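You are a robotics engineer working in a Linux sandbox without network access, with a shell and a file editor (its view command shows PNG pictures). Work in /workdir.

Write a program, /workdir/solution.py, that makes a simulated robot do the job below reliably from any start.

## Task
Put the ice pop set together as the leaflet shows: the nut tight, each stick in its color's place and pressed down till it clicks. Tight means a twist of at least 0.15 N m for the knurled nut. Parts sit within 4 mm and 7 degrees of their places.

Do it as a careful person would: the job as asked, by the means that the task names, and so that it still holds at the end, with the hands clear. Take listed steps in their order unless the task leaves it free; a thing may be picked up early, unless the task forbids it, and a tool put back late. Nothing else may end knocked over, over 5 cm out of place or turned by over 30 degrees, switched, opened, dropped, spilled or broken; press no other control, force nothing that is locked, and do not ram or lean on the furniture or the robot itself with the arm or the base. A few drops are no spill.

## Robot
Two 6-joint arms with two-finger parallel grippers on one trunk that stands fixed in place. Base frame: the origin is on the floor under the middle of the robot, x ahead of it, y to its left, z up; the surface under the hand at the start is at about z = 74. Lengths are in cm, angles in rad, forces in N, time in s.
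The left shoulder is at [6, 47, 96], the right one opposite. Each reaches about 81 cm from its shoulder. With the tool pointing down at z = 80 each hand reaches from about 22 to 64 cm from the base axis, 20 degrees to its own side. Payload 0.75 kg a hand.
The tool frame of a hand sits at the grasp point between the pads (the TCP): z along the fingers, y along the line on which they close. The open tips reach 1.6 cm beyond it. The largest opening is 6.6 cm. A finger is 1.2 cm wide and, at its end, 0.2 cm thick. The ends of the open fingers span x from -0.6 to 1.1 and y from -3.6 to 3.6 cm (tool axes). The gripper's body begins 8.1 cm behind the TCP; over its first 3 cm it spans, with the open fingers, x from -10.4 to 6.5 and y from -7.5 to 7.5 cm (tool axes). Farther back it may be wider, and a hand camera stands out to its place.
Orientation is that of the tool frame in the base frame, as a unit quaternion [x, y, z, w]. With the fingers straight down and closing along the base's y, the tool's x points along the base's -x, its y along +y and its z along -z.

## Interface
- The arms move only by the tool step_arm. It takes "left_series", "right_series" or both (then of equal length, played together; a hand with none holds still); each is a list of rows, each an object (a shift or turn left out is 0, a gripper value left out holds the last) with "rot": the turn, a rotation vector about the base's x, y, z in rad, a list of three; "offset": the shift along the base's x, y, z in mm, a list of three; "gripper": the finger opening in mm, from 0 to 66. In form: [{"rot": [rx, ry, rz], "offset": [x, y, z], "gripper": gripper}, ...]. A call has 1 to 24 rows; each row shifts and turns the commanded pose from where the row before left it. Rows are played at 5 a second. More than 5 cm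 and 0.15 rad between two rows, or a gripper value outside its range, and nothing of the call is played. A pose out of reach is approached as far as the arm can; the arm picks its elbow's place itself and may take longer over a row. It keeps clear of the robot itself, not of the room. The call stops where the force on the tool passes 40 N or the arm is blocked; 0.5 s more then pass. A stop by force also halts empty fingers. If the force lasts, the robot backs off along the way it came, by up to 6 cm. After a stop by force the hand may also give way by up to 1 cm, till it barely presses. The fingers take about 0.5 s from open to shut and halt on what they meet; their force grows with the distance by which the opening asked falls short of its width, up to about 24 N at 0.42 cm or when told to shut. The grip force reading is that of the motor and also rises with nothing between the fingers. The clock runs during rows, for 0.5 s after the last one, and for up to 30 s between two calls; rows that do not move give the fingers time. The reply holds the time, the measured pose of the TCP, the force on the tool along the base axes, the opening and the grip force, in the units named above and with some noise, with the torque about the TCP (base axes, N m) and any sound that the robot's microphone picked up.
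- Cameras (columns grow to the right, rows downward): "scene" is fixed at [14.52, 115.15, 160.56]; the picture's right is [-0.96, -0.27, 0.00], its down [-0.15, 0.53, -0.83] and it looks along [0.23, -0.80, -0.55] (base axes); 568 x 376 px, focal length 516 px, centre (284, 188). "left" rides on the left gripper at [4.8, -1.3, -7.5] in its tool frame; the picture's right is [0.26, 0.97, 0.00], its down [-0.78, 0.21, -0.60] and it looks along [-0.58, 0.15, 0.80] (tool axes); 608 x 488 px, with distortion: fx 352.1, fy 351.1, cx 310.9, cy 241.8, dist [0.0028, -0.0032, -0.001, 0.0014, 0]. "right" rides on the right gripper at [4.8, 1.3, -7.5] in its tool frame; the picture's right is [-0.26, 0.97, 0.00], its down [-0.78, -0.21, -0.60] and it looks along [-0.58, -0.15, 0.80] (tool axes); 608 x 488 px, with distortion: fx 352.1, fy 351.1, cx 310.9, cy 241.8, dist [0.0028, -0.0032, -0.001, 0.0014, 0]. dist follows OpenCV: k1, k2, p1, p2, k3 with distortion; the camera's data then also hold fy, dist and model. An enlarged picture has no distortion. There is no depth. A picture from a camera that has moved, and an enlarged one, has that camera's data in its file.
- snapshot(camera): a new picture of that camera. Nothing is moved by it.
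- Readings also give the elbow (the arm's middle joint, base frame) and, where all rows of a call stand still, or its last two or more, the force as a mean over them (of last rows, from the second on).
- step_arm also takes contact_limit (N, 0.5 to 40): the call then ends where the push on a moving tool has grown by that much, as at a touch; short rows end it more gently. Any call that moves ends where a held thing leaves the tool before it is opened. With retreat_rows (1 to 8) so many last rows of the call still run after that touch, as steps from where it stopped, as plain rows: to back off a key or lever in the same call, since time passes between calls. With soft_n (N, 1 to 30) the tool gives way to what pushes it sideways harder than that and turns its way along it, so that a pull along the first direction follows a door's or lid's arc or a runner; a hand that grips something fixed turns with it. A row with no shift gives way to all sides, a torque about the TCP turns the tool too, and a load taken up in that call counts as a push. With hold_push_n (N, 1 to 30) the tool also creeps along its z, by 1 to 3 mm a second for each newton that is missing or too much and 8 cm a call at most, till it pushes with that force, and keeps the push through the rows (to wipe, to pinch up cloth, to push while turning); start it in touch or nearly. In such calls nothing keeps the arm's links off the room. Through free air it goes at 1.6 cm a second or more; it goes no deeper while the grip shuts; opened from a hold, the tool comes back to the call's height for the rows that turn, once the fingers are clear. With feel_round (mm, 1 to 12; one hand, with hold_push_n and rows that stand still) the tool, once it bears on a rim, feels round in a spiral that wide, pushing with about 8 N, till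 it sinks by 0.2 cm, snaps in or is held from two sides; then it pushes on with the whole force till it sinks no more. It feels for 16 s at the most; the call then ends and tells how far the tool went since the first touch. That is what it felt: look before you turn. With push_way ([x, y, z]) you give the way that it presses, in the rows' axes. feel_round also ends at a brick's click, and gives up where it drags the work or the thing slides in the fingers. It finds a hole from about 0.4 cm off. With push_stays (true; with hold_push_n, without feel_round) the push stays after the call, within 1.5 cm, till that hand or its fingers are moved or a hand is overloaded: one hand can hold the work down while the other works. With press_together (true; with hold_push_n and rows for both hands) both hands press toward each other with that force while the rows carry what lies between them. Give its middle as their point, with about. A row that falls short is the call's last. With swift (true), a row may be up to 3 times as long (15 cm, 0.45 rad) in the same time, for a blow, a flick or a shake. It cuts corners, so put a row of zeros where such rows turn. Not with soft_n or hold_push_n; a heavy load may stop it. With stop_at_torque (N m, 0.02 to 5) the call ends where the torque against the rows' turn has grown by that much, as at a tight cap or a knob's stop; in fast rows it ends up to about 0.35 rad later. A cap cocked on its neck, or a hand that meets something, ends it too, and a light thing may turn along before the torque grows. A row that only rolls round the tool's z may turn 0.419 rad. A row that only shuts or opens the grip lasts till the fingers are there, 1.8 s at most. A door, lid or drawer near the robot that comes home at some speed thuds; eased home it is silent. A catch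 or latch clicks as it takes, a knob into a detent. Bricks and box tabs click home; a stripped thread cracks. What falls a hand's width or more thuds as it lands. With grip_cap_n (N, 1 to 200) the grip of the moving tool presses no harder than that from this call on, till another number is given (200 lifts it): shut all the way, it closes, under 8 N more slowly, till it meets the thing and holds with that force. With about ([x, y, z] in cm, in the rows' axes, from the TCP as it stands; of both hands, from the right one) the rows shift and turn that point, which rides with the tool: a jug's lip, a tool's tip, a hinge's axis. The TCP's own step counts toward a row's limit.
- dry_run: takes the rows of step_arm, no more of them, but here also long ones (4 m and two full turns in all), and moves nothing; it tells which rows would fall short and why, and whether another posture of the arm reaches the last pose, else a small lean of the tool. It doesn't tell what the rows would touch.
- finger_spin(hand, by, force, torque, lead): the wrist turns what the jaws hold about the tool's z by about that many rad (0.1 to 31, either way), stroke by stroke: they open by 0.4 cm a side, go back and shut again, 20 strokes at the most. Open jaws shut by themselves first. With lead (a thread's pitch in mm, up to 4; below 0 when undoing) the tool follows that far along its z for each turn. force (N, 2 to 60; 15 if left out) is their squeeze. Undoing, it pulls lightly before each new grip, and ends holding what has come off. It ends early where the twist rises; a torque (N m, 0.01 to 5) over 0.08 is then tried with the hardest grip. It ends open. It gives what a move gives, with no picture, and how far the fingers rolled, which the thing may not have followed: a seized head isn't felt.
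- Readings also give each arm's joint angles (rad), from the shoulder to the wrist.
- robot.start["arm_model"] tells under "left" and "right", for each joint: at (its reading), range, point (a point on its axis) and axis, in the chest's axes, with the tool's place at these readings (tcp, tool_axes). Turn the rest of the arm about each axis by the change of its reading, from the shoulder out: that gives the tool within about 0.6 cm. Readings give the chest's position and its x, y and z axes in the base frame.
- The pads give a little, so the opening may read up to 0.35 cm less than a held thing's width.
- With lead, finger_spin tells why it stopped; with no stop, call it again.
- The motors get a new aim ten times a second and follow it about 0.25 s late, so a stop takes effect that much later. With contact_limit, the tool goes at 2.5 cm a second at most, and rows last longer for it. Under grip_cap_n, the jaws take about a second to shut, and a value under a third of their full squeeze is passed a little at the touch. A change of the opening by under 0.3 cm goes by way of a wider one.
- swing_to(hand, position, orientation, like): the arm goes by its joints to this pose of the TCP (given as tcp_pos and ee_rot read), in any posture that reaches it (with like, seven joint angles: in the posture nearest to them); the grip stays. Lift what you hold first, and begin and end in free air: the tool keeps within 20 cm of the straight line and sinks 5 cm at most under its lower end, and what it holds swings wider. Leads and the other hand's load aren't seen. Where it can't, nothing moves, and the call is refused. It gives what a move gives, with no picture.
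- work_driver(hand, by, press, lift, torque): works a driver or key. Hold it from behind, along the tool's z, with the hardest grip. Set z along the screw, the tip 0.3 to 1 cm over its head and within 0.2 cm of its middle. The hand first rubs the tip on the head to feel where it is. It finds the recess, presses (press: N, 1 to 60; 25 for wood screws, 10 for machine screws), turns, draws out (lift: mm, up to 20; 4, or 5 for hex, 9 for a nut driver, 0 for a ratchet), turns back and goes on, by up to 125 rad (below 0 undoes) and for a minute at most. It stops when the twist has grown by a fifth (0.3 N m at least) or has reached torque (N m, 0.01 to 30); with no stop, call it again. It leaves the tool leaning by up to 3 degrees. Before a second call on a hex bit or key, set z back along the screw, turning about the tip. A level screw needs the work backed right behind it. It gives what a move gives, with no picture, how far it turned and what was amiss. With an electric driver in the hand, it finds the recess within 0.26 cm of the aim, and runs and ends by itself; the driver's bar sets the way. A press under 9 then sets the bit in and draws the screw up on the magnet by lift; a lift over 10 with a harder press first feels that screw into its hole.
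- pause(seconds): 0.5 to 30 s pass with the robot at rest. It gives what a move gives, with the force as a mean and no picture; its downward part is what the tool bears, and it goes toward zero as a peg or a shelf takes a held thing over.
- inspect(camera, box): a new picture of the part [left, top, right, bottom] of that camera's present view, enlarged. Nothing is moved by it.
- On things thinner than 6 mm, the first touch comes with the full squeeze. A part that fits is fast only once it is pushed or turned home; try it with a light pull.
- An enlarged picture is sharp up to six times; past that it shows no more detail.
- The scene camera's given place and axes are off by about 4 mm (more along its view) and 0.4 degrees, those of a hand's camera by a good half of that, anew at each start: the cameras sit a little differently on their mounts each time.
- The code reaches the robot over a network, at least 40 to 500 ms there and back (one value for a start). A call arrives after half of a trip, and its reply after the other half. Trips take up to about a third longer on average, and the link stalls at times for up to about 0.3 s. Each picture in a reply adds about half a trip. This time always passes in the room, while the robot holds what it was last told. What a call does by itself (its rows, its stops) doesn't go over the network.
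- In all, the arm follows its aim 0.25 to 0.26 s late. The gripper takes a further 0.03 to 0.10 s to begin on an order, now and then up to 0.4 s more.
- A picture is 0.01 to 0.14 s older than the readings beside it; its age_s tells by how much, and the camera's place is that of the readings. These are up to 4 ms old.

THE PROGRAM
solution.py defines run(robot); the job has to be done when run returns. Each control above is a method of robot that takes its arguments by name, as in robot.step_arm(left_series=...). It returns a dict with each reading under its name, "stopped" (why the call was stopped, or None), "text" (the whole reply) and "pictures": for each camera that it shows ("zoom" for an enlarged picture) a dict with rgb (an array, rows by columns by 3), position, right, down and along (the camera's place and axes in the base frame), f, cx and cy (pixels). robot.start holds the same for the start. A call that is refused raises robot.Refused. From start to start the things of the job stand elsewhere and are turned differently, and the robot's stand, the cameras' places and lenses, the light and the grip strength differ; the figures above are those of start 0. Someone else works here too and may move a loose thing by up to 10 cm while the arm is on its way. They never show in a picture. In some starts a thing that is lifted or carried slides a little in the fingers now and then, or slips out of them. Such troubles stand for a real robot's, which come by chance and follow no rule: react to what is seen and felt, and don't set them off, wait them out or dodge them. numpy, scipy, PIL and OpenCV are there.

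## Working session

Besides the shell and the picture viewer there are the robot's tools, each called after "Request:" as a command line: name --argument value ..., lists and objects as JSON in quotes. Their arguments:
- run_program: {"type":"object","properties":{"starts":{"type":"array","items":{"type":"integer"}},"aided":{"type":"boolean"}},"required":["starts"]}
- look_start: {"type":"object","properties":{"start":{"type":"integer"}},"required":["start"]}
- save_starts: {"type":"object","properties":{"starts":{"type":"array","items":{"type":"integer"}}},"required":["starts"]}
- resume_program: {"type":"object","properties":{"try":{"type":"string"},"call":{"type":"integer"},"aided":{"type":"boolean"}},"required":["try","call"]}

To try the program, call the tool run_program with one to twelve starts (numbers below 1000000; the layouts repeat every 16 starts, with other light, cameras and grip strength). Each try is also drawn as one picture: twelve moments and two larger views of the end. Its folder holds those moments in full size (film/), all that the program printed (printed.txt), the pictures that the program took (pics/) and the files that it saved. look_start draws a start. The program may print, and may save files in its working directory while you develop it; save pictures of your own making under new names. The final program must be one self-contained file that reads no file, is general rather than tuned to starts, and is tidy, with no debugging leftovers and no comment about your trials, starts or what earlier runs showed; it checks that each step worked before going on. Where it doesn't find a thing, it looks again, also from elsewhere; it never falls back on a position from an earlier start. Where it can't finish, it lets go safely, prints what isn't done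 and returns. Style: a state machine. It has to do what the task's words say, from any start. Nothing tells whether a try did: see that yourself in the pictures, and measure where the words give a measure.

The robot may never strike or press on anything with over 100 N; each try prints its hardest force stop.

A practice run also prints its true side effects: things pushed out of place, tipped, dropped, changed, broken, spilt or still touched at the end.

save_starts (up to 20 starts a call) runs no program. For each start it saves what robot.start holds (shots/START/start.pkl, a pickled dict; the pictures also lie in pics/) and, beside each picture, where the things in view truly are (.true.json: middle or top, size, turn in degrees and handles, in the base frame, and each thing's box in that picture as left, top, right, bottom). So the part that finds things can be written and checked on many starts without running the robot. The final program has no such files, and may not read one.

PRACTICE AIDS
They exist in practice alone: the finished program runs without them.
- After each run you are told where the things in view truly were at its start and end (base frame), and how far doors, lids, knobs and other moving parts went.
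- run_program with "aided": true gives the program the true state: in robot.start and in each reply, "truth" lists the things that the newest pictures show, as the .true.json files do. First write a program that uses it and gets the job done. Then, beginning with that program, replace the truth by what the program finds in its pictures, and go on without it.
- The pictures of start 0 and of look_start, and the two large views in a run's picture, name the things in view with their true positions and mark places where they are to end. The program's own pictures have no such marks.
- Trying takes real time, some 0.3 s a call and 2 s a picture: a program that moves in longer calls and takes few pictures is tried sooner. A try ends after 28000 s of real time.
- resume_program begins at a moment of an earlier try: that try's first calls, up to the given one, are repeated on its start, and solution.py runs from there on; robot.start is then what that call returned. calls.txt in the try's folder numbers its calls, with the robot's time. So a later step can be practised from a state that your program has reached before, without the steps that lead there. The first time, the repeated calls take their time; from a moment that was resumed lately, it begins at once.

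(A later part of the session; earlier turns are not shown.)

```bash
cd /workdir; cat src/k_grasp.py; cat src/j_room.py
```

```text
# ---------------------------------------------------------------- choosing grasps and places

STANDOFF, LEVEL_TILT = 5., 100 * DEG
EASY_SPAN, LIFTING_SPAN = 38., 65.
Grasp = collections.namedtuple('Grasp', 'tool width opening cost part')
Choice = collections.namedtuple('Choice', 'cost thing arm grasp way_in way_out place')
NO_CHOICE = Choice(np.inf, *[None] * 6)


def pinches(part, centre, closing, approach, angles, depth, width, cost=0., spare=(2.2, 1.)):
    """Grasps in a thing's frame: the tips pass the centre by depth, and the approach swings about the closing line."""
    for angle, sign in itertools.product(angles, (1, -1)):
        y, z = sign * closing, rot(closing * angle * DEG) @ approach
        tool = pose(np.c_[np.cross(y, z), y, z], centre + z * (depth - FINGER_TIP))
        for k, extra in enumerate(spare):
            yield Grasp(tool, width, min(width + extra, WIDEST), cost + .3 * k, part)


@functools.cache
def grasps_of(shape):
    def swing(least, most, step=15):
        return sorted({sign * angle for angle in range(least, most + 1, step) for sign in (1, -1)})

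    around = [rot(EZ * angle * DEG) @ EX for angle in range(0, 180, 15)]
    if shape is STAND:
        sets = [pinches('post', EZ * 5.5, y, -EZ, swing(30, 60), 1.5, 1.6, spare=[3.]) for y in around]
    elif shape is FRAME:
        sets = [pinches('middle', EZ * .25, EY, -EZ, swing(0, 40, 10), depth, 4.4, cost, [1.6])
                for depth, cost in ((1.1, 0), (.6, .5), (.12, 1))]
        sets += [pinches('tab', (x, 0, 1.6), EX, -EZ, swing(0, 60), .8, .44, 2.5) for x in (-10.97, 10.97)]
    elif shape is NUT:
        sets = [pinches('top', EZ, y, -EZ, [0], .55, 2.3) for y in around]
        sets += [pinches('side', EZ * z, y, -EZ, swing(15, 60), depth, 2.3, cost) for y in around
                 for z, depth, cost in ((1., .5, 0), (1.2, .3, 1.5))]
        sets += [pinches('side', EZ * .7, y, -EZ, swing(120, 150), .5, 2.3, 1.) for y in around]
    elif shape is MOLD:
        sets = [pinches('neck', EZ * 7.75, y, -EZ, swing(0, 60, 10), 1., width, cost)
                for y, width, cost in ((EY, 2.5, 0), (EX, 4.5, .4))]
        sets += [pinches('body', EZ * 4., y, -EZ, swing(75, 135), .7, width, 1.) for y, width in ((EY, 2.3), (EX, 4.3))]
    else:
        sets = [pinches('blade', EZ * z, y, EZ, swing(0, 135), depth, width, (1.1 - depth) + (-3.2 - z) / 3)
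                for y, width in ((EY, .3), (EX, 1.06)) for z in (-3.2, -4.3) for depth in (1.1, .6)]
        sets += [pinches('handle', EZ * 2.6, y, -EZ, swing(0, 135), depth, width, (1.5 - depth) / 2 + cost)
                 for y, width, cost in ((EY, 1.16, 0), (EX, 1.94, .2)) for depth in (1.5, .8, .4)]
        sets += [pinches('cap', side * EX + EZ * .17, EY, -side * EX, swing(0, 45), .9, 3.2, .8) for side in (1, -1)]
        sets += [pinches('rim', side * axis * edge + EZ * z, EZ, -side * axis, swing(0, 60), depth, width, cost, [2.])
                 for axis, edge, z, depth, width, cost in ((EX, 1.8, -.06, .4, .83, .8), (EY, 1.35, .1, .25, .35, 2.))
                 for side in (1, -1)]

    def fits(grasp):
        points, wanted = hand_points(round(grasp.width + .3, 1))
        return (shape.distance(apply(grasp.tool, points), hollow=shape is FRAME) - wanted / 3).min() > -.02

    return [grasp for grasp in itertools.chain(*sets) if fits(grasp)]


@functools.cache
def skew_grasps_of(shape):
    """Grasps that meet a thing a little askew, for where it cannot be taken squarely."""
    skews = np.array(list(itertools.product((-20, -10, 0, 10, 20), (-5, 0, 5), (-15, 0, 15)))) * DEG
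    turns = [(shift(z=1) @ turn(skew) @ shift(z=-1), 6 * norm(skew[::2])) for skew in skews]
    return [grasp._replace(tool=grasp.tool @ T, cost=grasp.cost + cost)
            for grasp in grasps_of(shape) if grasp.opening > grasp.width + 1.5 or shape is NUT for T, cost in turns]


@functools.cache
def grasps_by(shape, part):
    return [grasp for grasp in grasps_of(shape) if grasp.part == part]


def rests_of(shape):
    """The ways to leave a thing on the table with its middle over the origin, and their costs."""
    ways = {MOLD: [(0, 0, 0), (84, 90, 5), (83, 0, 5)], NUT: [(0, 0, 0)] + [(90, roll, 5) for roll in range(0, 180, 15)],
            STICK: [(105, 90, 0), (115, 0, 0), (77, 90, .7), (68, 0, .7)]}.get(shape, [(0, 0, 0)])
    for (tilt, roll, cost), flip in itertools.product(ways, (0, 180)):
        if tilt or not flip:
            T = resting(shape, tilt, roll + flip, 0)
            yield shift(z=TABLE - apply(T, shape.point)[:, 2].min()) @ T, cost


def both_ways(T):
    return T, T @ turn(EZ * np.pi)


def tilt_of(T):
    return angle_between(T[:3, 2], -EZ)


def effort(arm, T, steepest=72 * DEG):
    """What a tool pose costs an arm: least with the fingers down and every joint well within its range."""
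    q = arm.link.inverse(T) if tilt_of(T) < steepest else None
    slack = arm.link.slack(q)
    if slack <= LEAST_SLACK:
        return np.inf
    return (.8 * tilt_of(T) ** 2 + .02 * q[5] ** 2 + .1 * q[3] ** 2
            + 10 * max(.3 - slack, 0) ** 2 + 600 * max(.08 - slack, 0) ** 2)


def approach(T, way):
    """Poses along the way in to a grasp, from the last to the first."""
    return [pose(None, step) @ T for step in (way * 0, way * .2, way * .5, way, way + EZ * 4)]


def span(arm, points):
    return norm((points - arm.link.shoulder)[..., :2], axis=-1)


class Planner:
    """Chooses how to take a thing so that the next step can be done with that grasp."""

    def __init__(self, rig, room):
        self.rig, self.room = rig, room

    def take(self, thing, arms, grasps, sequel, limit=9., ignored=()):
        """The cheapest of these grasps; sequel(arm, grasp, limit) gives the cost and the place of what follows it."""
        others, best = self.room.but(thing, *ignored), NO_CHOICE
        ranked = [(grasp.cost + effort(arm, thing.pose @ grasp.tool), arm, grasp) for arm in arms for grasp in grasps
                  if thing.pose[2, :3] @ grasp.tool[:3, 2] < 0 and span(arm, thing.pose[:3, 3]) < 85]
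        ways = self.ways_out(thing, others)
        for cost, arm, grasp in sorted(ranked, key=lambda entry: entry[0]):
            if cost >= limit:
                break
            T = thing.pose @ grasp.tool
            danger, way_in = self.way_in(thing, arm, grasp, others)
            cost += danger
            for way_cost, way_out in ways:
                if cost + way_cost >= limit:
                    break
                poses = [pose(None, way_out * t) @ T for t in (.3, .6, 1)]
                if arm.reaches(poses[-1], slack=LEAST_SLACK) and risk(self.room.hand_gap(poses, grasp.width, others)) < danger + 1:
                    extra, place = sequel(arm, grasp, limit - cost - way_cost)
                    if cost + way_cost + extra < limit:
                        limit = cost + way_cost + extra
                        best = Choice(limit, thing, arm, grasp, way_in, way_out, place)
                    break
        return best

    def way_in(self, thing, arm, grasp, others):
        """The risk of a grasp and where the hand comes from: along its fingers, or more from above."""
        T, best = thing.pose @ grasp.tool, (np.inf, None)
        least = risk(self.room.hand_gap([T], grasp.opening, others))
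        for steep in (0., .5, 1.):
            way = unit(EZ * steep - T[:3, 2] * (1 - steep)) * STANDOFF
            if least + steep / 2 < best[0] and arm.reaches(pose(None, way) @ T, slack=LEAST_SLACK):
                points, wanted = swept(approach(T, way), grasp.opening)
                if (thing.shape.distance(apply(inv(thing.pose), points), thing.shape is FRAME) - wanted / 2).min() > 0:
                    cost = steep / 2 + risk(self.room.hand_gap(approach(T, way), grasp.opening, others))
                    best = min(best, (cost, way), key=lambda entry: entry[0])
        return best

    def ways_out(self, thing, others):
        """Shifts that free a thing so that it can then rise, the safest first."""
        cloud = apply(thing.pose, thing.shape.cloud)
        rise = 6.5 if thing.shape is STICK and thing.pose[2, 2] > .8 else 3.5
        ways = [(0., EZ * rise)] + [(cost, rot(EZ * angle) @ [out, 0, up]) for angle in np.arange(12) * np.pi / 6
                                    for cost, out, up in ((.3, 1.5, rise), (.5, 3.5, 2.5), (.8, 6., .8))]
        rated = []
        for cost, way in ways:
            path = [way * t for t in (.25, .5, .75, 1)] + [way + EZ * z for z in (1., 2, 3, 4.5, 6, 8)]
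            gap = self.room.distances(np.vstack([cloud + step for step in path]), others).min()
            rated.append((cost + 4 * min(max(.1 - gap, 0), .6), way))
        return sorted(rated, key=lambda entry: entry[0])

    def haul(self, thing, arm, farthest):
        """The shift along the table that brings a heavy thing this near to the shoulder and meets the least."""
        if span(arm, thing.middle) < farthest:
            return np.zeros(3)
        cloud, others = apply(thing.pose, thing.shape.cloud), self.room.but(thing)
        ways = [rot(EZ * angle) @ EX * length for angle in np.arange(24) * np.pi / 12 for length in np.arange(1., 16)]

        def cost(way):
            passed = np.vstack([cloud + way * t for t in (.5, 1)])
            return (.1 * norm(way) + 9 * (not self.room.look_up(self.room.bare, cloud + way).all()) + sum(
                max(.3 - self.room.distances(passed, [other]).min(), 0) * other.shape.radius / 6 for other in others))
        return min((way for way in ways if farthest - 1.1 < span(arm, thing.middle + way) < farthest), key=cost, default=np.zeros(3))

    def into(self, thing, places, rise):
        """A sequel: the thing is lowered into one of these places from that height."""
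        def sequel(arm, grasp, limit):
            best = (np.inf, None)
            for place in itertools.chain(*map(both_ways, places)):
                T = place @ grasp.tool
                cost = 2 * effort(arm, T, 55 * DEG)
                if cost < min(limit, best[0]) and arm.reaches(shift(z=rise) @ T):
                    cost += risk(self.room.hand_gap([T, shift(z=2) @ T], grasp.width + 1, self.room.but(thing)))
                    best = min(best, (cost, place), key=lambda entry: entry[0])
            return best
        return sequel

    def next_effort(self, thing, place):
        """What it will cost to take a thing from this place in the way that its step needs."""
        arm = self.rig.right if thing.shape is STICK else self.rig.left
        grasps = [grasp for grasp in grasps_of(thing.shape) if grasp.cost in (0, .4)
                  and (grasp.part == 'blade' if thing.shape is STICK else tilt_of(grasp.tool) < 46 * DEG)]
        return min(effort(arm, place @ grasp.tool) + risk(self.room.hand_gap([place @ grasp.tool], grasp.opening, self.room.but(thing)))
                   for grasp in sorted(grasps, key=lambda grasp: place[2, :3] @ grasp.tool[:3, 2])[:4])

    def onto_table(self, thing, shunned=None):
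        """A sequel: the thing is put down on a free spot that is handy for its next step and away from some points."""
        shape, room = thing.shape, self.room.elbow_room(thing)
        spots = self.room.cells[::3, ::3][room[::3, ::3] > shape.half[:2].min() + .5]
        spots = np.c_[spots, np.zeros(len(spots))]
        reach = span(self.rig.right if shape is STICK else self.rig.left, spots)
        if shape is STAND:
            wishes = ((reach - EASY_SPAN) / 5) ** 2
        else:
            wishes = ((np.maximum(np.abs(reach - 43) - 9, 0) / 3) ** 2 + .01 * norm((spots - thing.middle)[:, :2], axis=1)
                      + .02 * np.maximum(self.room.front + 14 - spots[:, 0], 0) ** 2)
        if shunned is not None:
            wishes[spatial.cKDTree(shunned[:, :2]).query(spots[:, :2])[0] < shape.radius + 3] = np.inf
        options = []
        for (rest, cost), yaw in itertools.product(rests_of(shape), np.arange(24) * np.pi / 12):
            T = turn(EZ * yaw) @ rest
            outline = apply(T, np.vstack([np.vstack(shape.corners)[::3], shape.cloud[::2]]))
            spare = self.room.look_up(room, spots[:, None] + outline).min(1)
            options.append((T, np.where(spare > 1, cost + wishes + .12 * np.maximum(5 - spare, 0) ** 2, np.inf)))

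        def sequel(arm, grasp, limit):
            ranked, best = [], (np.inf, None)
            for T, costs in options:
                tool = T @ grasp.tool
                if tilt_of(tool) < 72 * DEG:
                    stretch = norm(spots + apply(tool, -EZ * arm.link.hand) - arm.link.shoulder, axis=1)
                    costs = np.where(stretch < arm.link.upper + arm.link.fore - 2.5, costs, np.inf)
                    ranked += [(costs[k], pose(None, spots[k]) @ T) for k in np.argsort(costs)[:30:6] if costs[k] < limit]
            for cost, place in sorted(ranked, key=lambda entry: entry[0]):
                T = place @ grasp.tool
                if cost >= limit:
                    break
                cost += effort(arm, T)
                if cost < limit and arm.reaches(shift(z=3) @ T, T @ shift(z=-STANDOFF)):
                    poses = [T, shift(z=3) @ T, shift(z=7) @ T, T @ shift(z=-STANDOFF)]
                    cost += risk(self.room.hand_gap(poses, grasp.opening, self.room.but(thing)))
                    cost += self.next_effort(thing, place) if cost < limit and shape is not STAND else 0
                    if cost < limit:
                        limit, best = cost, (cost, place)
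            return best
        return sequel

    def hand_over(self, arm, grasp, limit):
        """A sequel: where in the air the right hand holds a stick for the left to take it by the handle."""
        best, left = (np.inf, None), self.rig.left
        takings = [(cost, taking) for cost, taking in takings_beside(grasp) if cost < limit]
        for (near, taking), bearing, slope, roll in itertools.product(
                takings, (70, 100, 130, 160), (25, 50, 75, 100), range(0, 360, 30)):
            for height in (15, 21):
                place = pose(rot(EZ * bearing * DEG) @ rot(EY * slope * DEG) @ rot(EZ * roll * DEG),
                             (self.room.front + 14, -2, TABLE + height))
                given, taken = place @ grasp.tool, place @ taking.tool
                if given[1, 2] < -.1 or taken[1, 2] > .1:
                    break
                cost = near + (effort(arm, given, LEVEL_TILT) + effort(left, taken, LEVEL_TILT)) / 3 + (height - 15) / 30
                if cost < limit and arm.reaches(given @ shift(z=-STANDOFF)) and left.reaches(taken @ shift(z=-7)):
                    poses = [T @ shift(z=-back) for T in (given, taken) for back in (0, 6)]
                    if self.room.hand_gap(poses, taking.opening, self.room.but(arm.held)) > 1:
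                        limit, best = cost, (cost, (place, taking))
        return best


def takings_beside(grasp):
    """The two ways to take a stick by its handle, each with the risk of meeting the hand that holds it."""
    giver, wanted = hand_points(round(grasp.width + 2, 1))
    taker, wants = hand_points(round(BY_HANDLE.opening, 1))
    for flip in both_ways(np.eye(4)):
        apart = spatial.distance.cdist(apply(grasp.tool, giver), apply(flip @ BY_HANDLE.tool, taker))
        yield risk((apart - wanted[:, None] - wants).min() - .8), BY_HANDLE._replace(tool=flip @ BY_HANDLE.tool)


BY_TOP = next(pinches('top', EZ, EY, -EZ, [0], .55, 2.3, spare=[1.2]))
BY_HANDLE = next(pinches('handle', EZ * 2.6, EY, -EZ, [0], 1.5, 1.16))


# ---------------------------------------------------------------- free room

# The rail, the motor, the bracket, the camera and the wrist: least and most x, half width in y, least and most z.
HAND_BOXES = ((-2.2, 1.7, 7.5, -9.4, -6.8), (-4.2, 1.5, 2.5, -13., -8.3), (-11.8, -4.2, 2.4, -13.5, -9.2),
              (3.5, 6.4, 2.3, -9., -6.8), (-3.5, 3.5, 3.5, -23., -13.))
# The x and z of the upper front edge of the robot's trunk.
TRUNK_CORNER = (18., 86.)


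@functools.cache
def hand_points(opening):
    """Points on the hand in its tool frame, and how much room each of them wants."""
    points = []
    for tip, root in finger_solids(opening)[:2]:
        for t in np.linspace(0, 1, 12) ** 1.5:
            corners = tip + (root - tip) * t
            points += [corners, (corners + np.roll(corners, 1, 0)) / 2][:1 + (t > .2)]
    for x0, x1, y, z0, z1 in HAND_BOXES:
        grid = np.stack(np.meshgrid(*[np.linspace(a, b, int((b - a) / 2.6) + 2) for a, b in ((x0, x1), (-y, y), (z0, z1))]), -1)
        skin = np.ones(grid.shape[:3], bool)
        skin[1:-1, 1:-1, :-1] = False
        points.append(grid[skin])
    points = np.vstack(points)
    return points, np.minimum(.1 + .09 * (FINGER_TIP - points[:, 2]), 1.2)


def swept(poses, opening):
    """Points on the hand at all these poses, and how much room each of them wants."""
    points, wanted = hand_points(round(opening, 1))
    return np.vstack([apply(T, points) for T in poses]), np.tile(wanted, len(poses))


def risk(gap):
    """The cost of passing something with this much room to spare."""
    return 2 * max(.5 - gap, 0) ** 2 + 12 * min(gap, 0) ** 2


def middle_value(values):
    """The median along the first axis of those values that are known."""
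    values = np.sort(values, axis=0)
    count = np.isfinite(values).sum(0, keepdims=True)
    return sum(np.take_along_axis(values, k, 0)[0] for k in (count // 2, (count - 1) // 2)) / 2


class Room:
    """The things of the job, and a map of the table with whatever else is on it."""
    AREA, CELL = np.array([[14., -70.], [94., 104.]]), .5

    def __init__(self, views, things):
        self.things = things
        plan = Plan(views, self.AREA, self.CELL)
        self.cells = np.stack(np.meshgrid(*map(np.arange, plan.size), indexing='ij'), -1) * self.CELL + self.AREA[0]
        layers = []
        for view in views:
            flat, clear = plan.lay(view, np.log(view.smooth + 4), TABLE)
            layers.append(np.where(clear[..., None], flat, np.nan).transpose(1, 0, 2))
        layers, casts = np.array(layers), np.zeros((len(views), 1, 1, 3), np.float32)
        for _ in range(8):
            colours = middle_value(layers - casts)
            casts[:, 0, 0] = [middle_value((layer - colours)[::2, ::2].reshape(-1, 3)) for layer in layers]
            casts = np.nan_to_num(casts)
        gray = middle_value(colours[self.footprint([t for t in things if t.shape.radius > 10])])
        for arm in {view.arm for view in views}:
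            own = gray + np.median([cast[0, 0] for cast, view in zip(casts, views) if view.arm is arm], axis=0)
            arm.gray = own[[0, 2]] - own[1]
        red, blue = (colours[..., k] - colours[..., 1] - gray[k] + gray[1] for k in (0, 2))
        light = np.exp(colours[..., 1])
        self.dbg = red, blue, light, colours #DEBUG
        vivid, hue = np.hypot(red, blue), np.arctan2(blue, red) / DEG
        wood = (vivid > .15) & (hue > HUES['wood'][0]) & (hue < HUES['wood'][1])
        usual = np.median(light[wood])
        plain = (wood & (light > .72 * usual) & (light < 1.4 * usual)) | ((vivid < .2) & (light < 1.02 * usual) & (light > .5 * usual))
        covered = ndimage.binary_dilation(self.footprint(things), iterations=5)
        self.front = np.percentile(self.cells[ndimage.binary_opening(plain & wood, iterations=3), 0], .5)
        other = ~(plain | covered) & (self.cells[..., 0] > self.front + 2)
        other = ndimage.binary_opening(np.pad(other, 8, 'edge'), np.ones((3, 3)))
        other = ndimage.binary_closing(other, np.ones((9, 9)))[8:-8, 8:-8]
        self.bare = ~other & ((self.cells > [self.front, WORKSPACE[0, 1] + 12]) & (self.cells < WORKSPACE[1] - 6)).all(2)
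        pale = ndimage.uniform_filter(((vivid < .2) & (light > 1.1 * usual)) * 1., 11) > .3
        checked = ndimage.uniform_filter(((np.abs(hue + 15) < 25) & (vivid > .15) & (light > .8 * usual)) * 1., 17) > .15
        tallest = np.where(checked, 1., np.where(pale | np.isnan(light), 27., 8.))
        self.height = np.minimum(2.5 * self.CELL * ndimage.distance_transform_edt(other), tallest)
        levels = np.arange(0, 32, self.CELL, dtype=np.float32)
        aside = np.dstack([cv2.distanceTransform(np.uint8(self.height <= z), cv2.DIST_L2, 0) * self.CELL for z in levels])
        gaps = np.dstack([np.hypot(aside[..., :k + 1].clip(0, 99), levels[k::-1]).min(2) for k in range(len(levels))])
        self.gaps = gaps - .2 - (gaps == 0)

    def footprint(self, things):
        covered = np.zeros(self.cells.shape[:2], np.uint8)
        for thing in things:
            for corners in thing.shape.corners:
                cells = np.round((apply(thing.pose, corners)[:, :2] - self.AREA[0]) / self.CELL).astype(np.int32)
                cv2.fillConvexPoly(covered, cv2.convexHull(cells[:, ::-1].copy()), 1)
        return covered > 0

    def look_up(self, grid, points):
        cells = np.round((points - [*self.AREA[0], TABLE]) / self.CELL).astype(int)[..., :grid.ndim]
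        return grid[tuple(np.moveaxis(np.clip(cells, 0, np.array(grid.shape) - 1), -1, 0))]

    def but(self, *things):
        return [thing for thing in self.things if thing not in things]

    def elbow_room(self, thing):
        """For each cell of the table, how far it is from the table's edge and from everything but this thing."""
        return ndimage.distance_transform_edt(self.bare & ~self.footprint(self.but(thing))) * self.CELL

    def distances(self, points, things):
        """How far points are from these things, from whatever else is on the table and from the robot's trunk."""
        gaps = np.minimum(self.look_up(self.gaps, points), (points[:, [0, 2]] - TRUNK_CORNER).max(1))
        for thing in things:
            local = apply(inv(thing.pose), points)
            near = (np.abs(local - thing.shape.middle) < thing.shape.half + 2.5).all(1)
            if near.any():
                gaps[near] = np.minimum(gaps[near], thing.shape.distance(local[near], hollow=True))
        return gaps

    def hand_gap(self, poses, opening, things):
        """The least room that the hand has beyond what it wants; minus infinity where it would touch."""
        points, wanted = swept(poses, opening)
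        gaps = np.minimum(self.distances(points, things), points[:, 2] - TABLE)
        return np.where(gaps > wanted / 4 - .15, gaps - wanted, -np.inf).min()
```

```bash
cd /workdir; cat src/e_arm.py src/c_parts.py; cat mk.sh; cat exp/main.py
```

```text
# ---------------------------------------------------------------- moving the arms

FRICTION_BAND = np.array([2.5, 16., 6.5, 2.5, 3.5, 3.]) / 1000
WIDEST, LEAST_SLACK = 6.6, .015


class Trouble(Exception):
    """A step did not work; the state machine decides what to do about it."""


class Arm:
    """Moves one arm in true poses: it allows for the joints' offsets, their sag and their friction."""

    def __init__(self, rig, side):
        self.rig, self.side = rig, side
        self.nominal, self.link = Linkage(rig.reply, side), Linkage(rig.reply, side)
        self.errors, self.gray = np.zeros(18), np.array([.05, -.13])
        self.held = self.in_hand = self.taken_from = None
        self.lose_aim()

    def adopt(self, errors):
        """Takes on six joint offsets, the camera's turn and shift on its mount, and those of the arm's foot."""
        self.errors = errors
        self.link.foot, self.link.shoulder = rot(errors[12:15]), self.nominal.shoulder + errors[15:]

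    def read(self, name):
        return self.rig.reply[f'{self.side}_{name}']

    @property
    def motors(self):
        return np.array(self.read('joint angles'))[JOINTS] * self.link.signs

    @property
    def q(self):
        return self.motors + self.errors[:6]

    @property
    def tool(self):
        return self.link.forward(self.q)

    @property
    def opening(self):
        return self.read('gripper_width')

    def sag(self, q):
        T, axes, points = self.link.chain(q)

        def lever(joint, start, end):
            return axes[joint] @ np.cross(end - start, -EZ)

        upper, fore = lever(1, points[1], points[2]), lever(1, points[2], points[3])
        hand = [lever(j, points[3], T[:3, 3]) for j in range(6)]
        return np.array([0, .7 * upper + .33 * fore + .15 * hand[1], .22 * fore,
                         .36 * hand[3], .36 * hand[4], 0]) / 1000

    def solve(self, T):
        q = self.link.inverse(T)
        if self.link.slack(q) < 0:
            raise Trouble(f'the {self.side} arm cannot reach that pose')
        return q

    def reaches(self, *poses, slack=.08):
        return all(self.link.slack(self.link.inverse(T)) > slack for T in poses)

    def path(self, start, goal, pace):
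        """Postures from one to another, eased at both ends; the TCP goes straight and a load stays level if it can."""
        A, B = self.link.forward(start), self.link.forward(goal)

        def by_joints(t):
            return start + (goal - start) * t

        def straight(t, levelling=0.):
            R = self.link.forward(by_joints(t))[:3, :3]
            up = R @ (A[2, :3] * (1 - t) + B[2, :3] * t)
            R = rot(unit(np.cross(up, EZ)) * angle_between(up, EZ) * levelling) @ R
            return self.link.inverse(pose(R, A[:3, 3] * (1 - t) + B[:3, 3] * t))

        probes = np.linspace(0, 1, 13)
        for at in (functools.partial(straight, levelling=1.), straight, by_joints):
            if all(self.link.slack(at(t)) > -.02 and np.abs(at(t) - by_joints(t)).max() < .9 for t in probes):
                break
        poses = [self.link.forward(at(t)) for t in probes]
        steps = np.array([delta(a, b) for a, b in zip(poses, poses[1:])])
        size = len(steps) * max(norm(steps[:, 3:], axis=1).max() / pace, norm(steps[:, :3], axis=1).max() / .135)
        speeds = np.ones(int(size) + 1) if size < 1.5 else np.r_[.4, np.ones(int(size) + 1), .4]
        return [at(t) for t in np.cumsum(speeds) / speeds.sum()]

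    def rows(self, postures):
        """The rows that lead through these true postures."""
        rows, before = [], self.q
        for q in postures:
            self.way = np.where(np.abs(q - before) > .0012, np.sign(q - before), self.way)
            before = np.where(np.abs(q - before) > .0012, q, before)
            rows += self.rows_to(q - self.errors[:6] - self.sag(q) + self.way * FRICTION_BAND + self.bias)
        return rows

    def rows_to(self, command):
        aim = self.nominal.forward(command)
        step = delta(self.aim, aim)
        self.aim = aim
        count = int(max(norm(step[:3]) / .149, norm(step[3:]) / 4.95)) + 1
        return [{'rot': (step[:3] / count).tolist(), 'offset': (step[3:] * 10 / count).tolist()}
                for _ in range(count)]

    def lose_aim(self):
        self.aim, self.aim_known = self.nominal.forward(self.motors - self.sag(self.motors)), False
        self.way, self.bias = np.zeros(6), np.zeros(6)

    def find_aim(self):
        """Gives the arm an absolute aim again after a call that has left it unknown; in free air only."""
        self.lose_aim()
        v = rotvec(self.aim)
        self.rig.call('swing_to', hand=self.side, position=self.aim[:3, 3].tolist(),
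                      orientation=np.r_[unit(v) * np.sin(norm(v) / 2), np.cos(norm(v) / 2)].tolist(),
                      like=list(self.read('joint angles')))
        self.aim_known = True

    def route(self, poses, pace):
        postures = [self.q]
        for T in poses:
            postures += self.path(postures[-1], self.solve(T), pace)
        return postures[1:]

    def move(self, *poses, pace=4., opening=None, **options):
        rows = self.rows(self.route(poses, pace)) + [{}]
        if opening is not None:
            rows[len(rows) // 2]['gripper'] = opening * 10
        return self.rig.play({self: rows}, **options)

    def settle(self, goal, point=(0, 0, 0), tolerance=.08, tries=4):
        """Trims the pose in free air till a point of the tool is in place; the stiff shoulder rests if it can."""
        target = apply(goal, point)
        for attempt in range(tries + 1):
            T, axes, pivots = self.link.chain(self.q)
            spot = apply(T, point)
            error = np.r_[delta(T, goal)[:3], target - spot]
            if attempt == tries or (norm(error[3:] * [1, 1, .6]) < tolerance and norm(error[:3]) < 1.5 * DEG):
                NOTE('settle off', error[3:]) if norm(error[3:]) > .35 else 0 #DEBUG
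                return
            if attempt and norm(error[3:]) > 1.2:
                raise Trouble(f'the {self.side} hand is held back')
            jacobian = np.c_[axes, np.cross(axes, spot - pivots)].T
            for lever, shoulder in ((3., 0.), (10., 1.)):
                weight = np.repeat([lever, 1.], 3)
                weighted = jacobian * weight[:, None] * [1, shoulder, 1, 1, 1, 1]
                step = np.linalg.solve(weighted.T @ weighted + np.eye(6) * (.08 * lever) ** 2, weighted.T @ (error * weight))
                if norm((jacobian @ step - error)[:3]) < 1. * DEG:
                    break
            way = np.where(np.abs(step) > .001, np.sign(step), self.way)
            command = self.nominal.inverse(self.aim) + step + .8 * (way - self.way) * FRICTION_BAND
            self.bias = command - (self.motors + step - self.sag(self.q) + way * FRICTION_BAND)
            self.way = way
            self.rig.play({self: self.rows_to(command) + [{}]})

    def nudge(self, steps):
        """Shifts the aim by these steps; against something fixed this sets the push."""
        self.aim = pose(None, np.sum(steps, axis=0)) @ self.aim
        self.rig.play({self: [{'offset': (step * 10).tolist()} for step in steps]})

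    def roll(self, angle, step=.4, **options):
        """Turns the last joint alone, and tells whether it got all the way."""
        count = int(abs(angle) / step) + 1
        rows = [{'rot': (self.aim[:3, 2] * angle / count).tolist()}] * count
        self.aim = self.aim @ turn(EZ * angle)
        return not self.rig.play({self: rows}, may_stop=True, **options)['stopped']

    @property
    def twist(self):
        """The torque with which the load resists a roll forward."""
        return -np.dot(self.read('moment'), self.tool[:3, 2])

    def grip(self, opening, **options):
        self.rig.play({self: [{'gripper': opening * 10}]}, **options)
        return self.opening

    def look(self):
        return View(self.rig.call('snapshot', camera=self.side)['pictures'][self.side], self)


class Rig:
    """The robot with both arms, and its newest readings."""

    def __init__(self, robot):
        self.robot, self.reply, self.snaps = robot, dict(robot.start), 0
        self.left, self.right = Arm(self, 'left'), Arm(self, 'right')
        self.arms = (self.left, self.right)

    def call(self, name, **arguments):
        reply = getattr(self.robot, name)(**arguments)
        self.reply.update(reply)
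        self.snaps += any(line.startswith('heard') and 'snap' in line for line in reply['text'].splitlines())
        return reply

    def play(self, rows, may_stop=False, **options):
        count = max(map(len, rows.values()))
        for first in range(0, count, 24):
            series = {f'{arm.side}_series': (r + [{}] * (count - len(r)))[first:first + 24] for arm, r in rows.items()}
            reply = self.call('step_arm', **series, **options)
            for arm in rows:
                if reply['stopped'] or f'{arm.side} hand out of reach' in reply['text']:
                    arm.lose_aim()
            if reply['stopped']:
                if may_stop:
                    break
                raise Trouble(reply['stopped'])
        return reply


POST_X, POST_TOP, PIN_TOP, STUD_TOP = 8.8, 7.1, 8., 8.7
FRAME_THICK, FLANGE_Z, MOLD_TOP, NUT_TOP = .5, 5.9, 8.75, 1.68
HANDLE_END, BLADE_END = 4.15, -5.38
SLOTS = [(x, y) for y in (3.6, -3.6) for x in (-6.6, 0., 6.6)]

STAND = Shape([slab(11.5, 6.2, 1.6, 0, .9)]
              + [[disc(1.05, .9, x), disc(.8, 1.5, x)] for x in (-POST_X, 0, POST_X)]
              + [[disc(.8, 1.3, x), disc(.8, POST_TOP, x)] for x in (-POST_X, 0, POST_X)]
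              + [[disc(r, z, x, n=12) for r, z in ((.3, POST_TOP), (.3, top - .2), (.16, top))]
                 for x, top in ((-POST_X, PIN_TOP), (0, STUD_TOP), (POST_X, PIN_TOP))], spacing=.4)
FRAME = Shape([slab(11.24, 5.82, 1.25, 0, FRAME_THICK)]
              + [slab(.25, 1.67, .1, FRAME_THICK, 2.5, x) for x in (-10.95, 10.95)],
              [(0, ring(2.36, 1.36, .8, FRAME_THICK, x, y), True) for x, y in SLOTS]
              + [(0, disc(.37, FRAME_THICK, x, n=12), True) for x in (-POST_X, 0, POST_X)], spacing=.4)
MOLD = Shape([[ring(1.8, .72, .55, 0), ring(1.95, .95, .72, .35), ring(2.29, 1.31, .8, FLANGE_Z)],
              slab(2.66, 1.66, 1., FLANGE_Z, 6.2), slab(2.31, 1.31, .82, 6.2, MOLD_TOP)],
             [(2, ring(1.98, .98, .59, MOLD_TOP), False)])
STICK = Shape([slab(2.58, 1.58, .94, 0, .35), tongue(.97, .55, .68, .35, HANDLE_END),
               slab(1.88, .88, .55, -.48, 0), tongue(.52, .15, .48, -.48, BLADE_END)], spacing=.25)
NUT = Shape([[disc(.77, 0), disc(1.18, .27), disc(1.155, NUT_TOP)]], spacing=.2)
STUD = Shape([[disc(r, z, n=12) for r, z in ((.29, -.4), (.29, .95), (.2, 1.1))]], spacing=.1)
MOLD_BOARD = Shape([slab(12.2, 13.5, 1., 0, .5), slab(11.1, 5.9, 1., .5, 3., 0, -7.1)],
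                   [(1, ring(2.3, 1.25, .75, 3., x, y), False) for x in (-7.2, 0, 7.2) for y in (-4.05, -10.05)],
                   spacing=.6)
STICK_BOARD = Shape([slab(11., 9., 1., 0, .5), slab(10.5, 5., .8, 5.5, 6.5, 0, 3.4)]
                    + [slab(.3, 4.8, .2, .5, 5.5, x, 3.4) for x in (-9.6, 9.6)],
                    [(1, ring(.65, .25, .05, 6.5, x, y, 1), False) for x in (-7.2, 0, 7.2) for y in (.4, 6.4)],
                    spacing=.6)
NAMES = {STAND: 'stand', FRAME: 'frame', MOLD: 'mold', STICK: 'stick', NUT: 'nut', STUD: 'stud',
         MOLD_BOARD: 'mold board', STICK_BOARD: 'stick board'}


# mk.sh [limit] [stop state] [resume run] [call]
cat src/*.py exp/rec.py exp/main.py > solution.py; echo "LIMIT=${1:-80}; STOP='${2:-}'; RESUME=('${3:-}',${4:-0})" >> solution.py; python -c "import solution"
import os, traceback
REC=None; KEPT=[]; POINTS={}; COUNT=[0]
def NOTE(*a,keep=None):
    REC.note(*[x for x in a if x is not None])
    if keep: KEPT.append((len(REC.log)-1,a[0],[(t.name,t.pose.copy(),t.colour) for t in keep]))
def CHECKPOINT(J,state):
    COUNT[0]+=1
    NOTE('STATE',state.name,'clock',float(J.rig.reply['clock']),'cpu',time.process_time(),'MB',__import__('resource').getrusage(0).ru_maxrss>>10)
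    if J.room:
        POINTS[len(REC.log)-1]=dict(state=state.name,start={k:v for k,v in J.rig.reply.items() if k!='pictures'},errors=[a.errors for a in J.rig.arms],gray=[a.gray for a in J.rig.arms],
            things=[(t.name,t.pose.copy(),t.colour) for t in J.room.things],room={k:v for k,v in J.room.__dict__.items() if k not in('things','dbg')},done=[t in J.done for t in J.room.things])
        pickle.dump((POINTS,KEPT),open('points.pkl','wb'))
    if COUNT[0]>LIMIT or state.name==STOP: raise SystemError('limit')
def run(robot):
    global REC
    REC=Rec(robot); state=State.CALIBRATE; P=None
    if robot.start['clock']>1:
        P=pickle.load(open(f'/workdir/runs/{RESUME[0]}/points.pkl','rb'))[0][RESUME[1]]
        REC.start={**P['start'],**robot.start,'arm_model':P['start']['arm_model']}
    J=Job(REC)
    if P:
        SH={'stand':STAND,'frame':FRAME,'mold':MOLD,'stick':STICK,'nut':NUT,'mold board':MOLD_BOARD,'stick board':STICK_BOARD}
        for a,e,g in zip(J.rig.arms,P['errors'],P['gray']): a.adopt(e); a.gray=g; a.find_aim()
        R=J.room=Room.__new__(Room); R.__dict__.update(P['room']); R.things=[Thing(SH[n],T,c) for n,T,c in P['things']]
        J.planner,J.hands,J.done,state=Planner(J.rig,R),Hands(J.rig,R),{t for t,d in zip(R.things,P.get('done',[])) if d},State[P['state']]
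    try: J.run(state); print('lacks',J.lacks()); NOTE('END',J.lacks())
    except SystemError: print('stopped by the harness')
    except Exception: print(traceback.format_exc()[-700:]); NOTE(traceback.format_exc())
    finally: REC.save(); pickle.dump((POINTS,KEPT),open('points.pkl','wb'))
```

```bash
cd /workdir; for d in runs/019_start*; do echo == $d; grep -E "peck|  down|stud|nut started|nut height|tighten" $d/trace.txt | cut -c1-220; done | head -150
```

```text
== runs/019_start1
[193] peck 0 0 [-0.46  0.05 -2.01]
[194]   down 0.85 [-0.3   0.02 -0.84] 0.88 [1.0, 0.4, 1.5]
[195]   down -0.30 [-0.04 -0.02  0.02] -0.01 [-2.0, -2.3, 8.5]
[235] stud 0.45 [ 0.02 -0.06 -0.  ]
[238] peck 0 0 [-0.06  0.03 -1.31]
[239]   down 0.35 [ 0.1   0.   -0.64] 0.64 [-0.8, -0.4, 7.0]
[240] nut started [0.09 0.04 0.55] [-1.8, -0.2, 3.3] 0.02
[310] nut height 0.71 [ 0.01 -0.01  0.1 ]
[324] tighten [0.   0.2  0.22 0.23 0.26 0.27 0.37 0.44] [-5.8, -2.5, 23.7]
== runs/019_start10
[128] peck 0 0 [-0.01 -0.14 -2.16]
[129]   down 0.85 [-0.04 -0.15 -1.  ] 1.01 [0.8, 0.3, 0.6]
[130]   down -0.30 [-0.05 -0.1   0.01] -0.01 [-1.3, -0.4, 8.6]
[270] stud 0.29 [ 0.   -0.01  0.  ]
[276] peck 0 0 [ 0.13 -0.04 -1.47]
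[277]   down 0.35 [ 0.05 -0.   -0.88] 0.88 [-1.1, -2.4, 11.8]
[279] stud 0.34 [ 0.01 -0.01 -0.  ]
[285] peck 0 0 [ 0.02 -0.16 -1.49]
[286]   down 0.35 [ 0.24 -0.09 -0.95] 0.96 [-3.5, -0.6, 12.2]
[288] stud 0.35 [ 0.01  0.   -0.  ]
[293] peck 0.07 0.00 [-0.01 -0.06 -1.57]
[294]   down 0.35 [-0.09 -0.02 -0.52] 0.52 [-0.9, -1.1, 7.9]
[295] nut started [-0.04  0.02  0.39] [2.8, 0.1, 10.6] 0.00
[365] nut height 0.70 [ 0.01 -0.02  0.05]
[376] tighten [0.   0.31 0.28 0.3  0.41] [-6.9, -6.3, 22.2]
== runs/019_start11
[132] peck 0 0 [-0.19 -0.13 -2.24]
[133]   down 0.85 [-0.04  0.05 -0.81] 0.81 [0.8, 1.0, 1.4]
[134]   down -0.30 [-0.03 -0.03  0.06] -0.05 [-1.2, -0.6, 8.0]
[176] stud 0.42 [ 0.02 -0.04  0.  ]
[179] peck 0 0 [-0.1   0.03 -1.39]
[180]   down 0.35 [ 0.01  0.01 -0.6 ] 0.60 [-0.8, -1.4, 8.5]
[181] nut started [-0.07 -0.04  0.42] [-0.9, -2.5, 6.0] 0.00
[248] nut height 0.76 [ 0.02 -0.01  0.12]
[284] tighten [0.   0.14 0.15 0.17 0.19 0.22 0.16 0.19 0.12 0.13 0.05 0.08 0.2  0.22 0.17 0.21 0.17 0.23 0.26 0.24 0.32 0.28 0.23 0.2  0.24 0.31 0.39 0.35] [-3.1, -2.2, 15.3]
== runs/019_start14
[152] peck 0 0 [ 0.27 -0.06 -2.08]
[153]   down 0.85 [ 0.13 -0.12 -1.11] 1.11 [1.6, 0.8, 0.2]
[154]   down -0.30 [ 0.06 -0.15 -0.51] 0.51 [-4.4, -0.8, 17.4]
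[160] peck 0 0 [ 0.21  0.13 -1.78]
[161]   down 0.85 [ 0.08  0.08 -0.9 ] 0.90 [0.2, 0.1, 1.8]
[162]   down -0.30 [-0.08 -0.07 -0.15] 0.14 [-0.2, 1.2, 9.6]
[537] stud 0.43 [ 0.04 -0.04 -0.  ]
[540] peck 0 0 [ 0.1  -0.02 -1.37]
[541]   down 0.35 [-0.02  0.05 -0.57] 0.57 [-3.8, 0.4, 11.7]
[542] nut started [-0.06 -0.07  0.31] [-4.3, -3.5, 12.2] 0.04
[625] nut height 0.74 [ 0.01 -0.01 -0.13]
[660] tighten [0.   0.15 0.17 0.15 0.08 0.17 0.06 0.06 0.16 0.1  0.28 0.26 0.29 0.26 0.29 0.27 0.27 0.27 0.3  0.32 0.3  0.3  0.31 0.33 0.34 0.34 0.39] [-6.1, -3.4, 16.1]
== runs/019_start15
[153] peck 0 0 [-0.01 -0.11 -2.1 ]
[154]   down 0.85 [ 0.07 -0.13 -0.99] 0.99 [1.4, 1.0, 1.6]
[155]   down -0.30 [ 0.1  -0.12  0.  ] -0.00 [-2.1, -0.5, 13.8]
[197] stud 0.45 [-0.01  0.06  0.  ]
[200] peck 0 0 [-0.04 -0.1  -1.48]
[201]   down 0.35 [-0.01 -0.03 -0.68] 0.68 [-0.1, 0.1, 1.2]
[202] nut started [-0.07  0.04  0.49] [-1.5, -0.1, 3.9] 0.02
[262] nut height 0.72 [ 0.    0.01 -0.02]
[279] tighten [0.   0.22 0.25 0.2  0.14 0.21 0.23 0.3  0.39 0.34] [-11.5, -2.7, 29.9]
== runs/019_start3
[172] peck 0 0 [-0.   -0.03 -2.1 ]
[173]   down 0.85 [-0.05  0.04 -1.04] 1.04 [0.9, -0.1, 0.7]
[174]   down -0.30 [-0.    0.05  0.02] -0.02 [-0.8, -0.7, 3.8]
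[212] stud 0.38 [ 0.04 -0.03 -0.  ]
[218] peck 0 0 [-0.1   0.03 -1.42]
[219]   down 0.35 [ 0.06  0.03 -0.56] 0.56 [-0.6, -0.7, 7.0]
[220] nut started [0.02 0.02 0.39] [1.6, -1.2, 3.7] 0.05
[273] nut height 0.71 [-0.    0.01  0.06]
[293] tighten [ 0.   -0.04  0.07  0.09  0.19  0.15  0.17  0.24  0.23  0.27  0.3   0.34  0.4 ] [-5.3, -5.1, 18.9]
== runs/019_start6
[125] peck 0 0 [ 0.04  0.   -1.86]
[126]   down 0.85 [ 0.05  0.02 -0.86] 0.86 [0.4, 0.9, 0.4]
[127]   down -0.30 [ 0.04 -0.03  0.09] -0.09 [-1.8, -0.6, 14.2]
[164] stud 0.43 [ 0.   -0.03  0.  ]
[168] peck 0 0 [ 0.05 -0.07 -1.59]
[169]   down 0.35 [-0.04  0.02 -0.57] 0.57 [0.3, -1.4, 8.4]
[170] nut started [-0.    0.    0.48] [-2.5, -3.2, 5.6] 0.06
[243] nut height 0.70 [ 0.01 -0.    0.07]
[275] tighten [0.   0.18 0.17 0.2  0.22 0.26 0.26 0.27 0.26 0.3  0.29 0.34 0.31 0.29 0.28 0.29 0.17 0.28 0.26 0.28 0.28 0.24 0.3  0.3  0.33 0.38] [-5.0, -3.4, 18.8]
== runs/019_start9
[180] peck 0 0 [-0.17 -0.13 -2.05]
[181]   down 0.85 [-0.13 -0.07 -0.92] 0.92 [1.6, 0.1, 0.2]
[182]   down -0.30 [-0.04 -0.08  0.04] -0.04 [-1.0, -0.4, 7.5]
[224] stud 0.42 [ 0.   -0.03  0.  ]
[230] peck 0 0 [ 0.12  0.08 -1.71]
[231]   down 0.35 [ 0.11 -0.   -0.89] 0.89 [-3.5, -1.6, 10.2]
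[233] stud 0.43 [ 0.   -0.04  0.  ]
[236] peck 0 0 [ 0.05 -0.01 -1.55]
[237]   down 0.35 [-0.01 -0.01 -0.56] 0.56 [-1.4, 0.6, 11.4]
[238] nut started [0.01 0.06 0.53] [0.0, 1.3, 3.0] 0.01
[304] nut height 0.77 [0.01 0.   0.11]
[324] tighten [0.   0.18 0.13 0.16 0.17 0.22 0.26 0.25 0.28 0.3  0.16 0.26 0.39 0.41] [-9.6, -6.7, 22.2]
```

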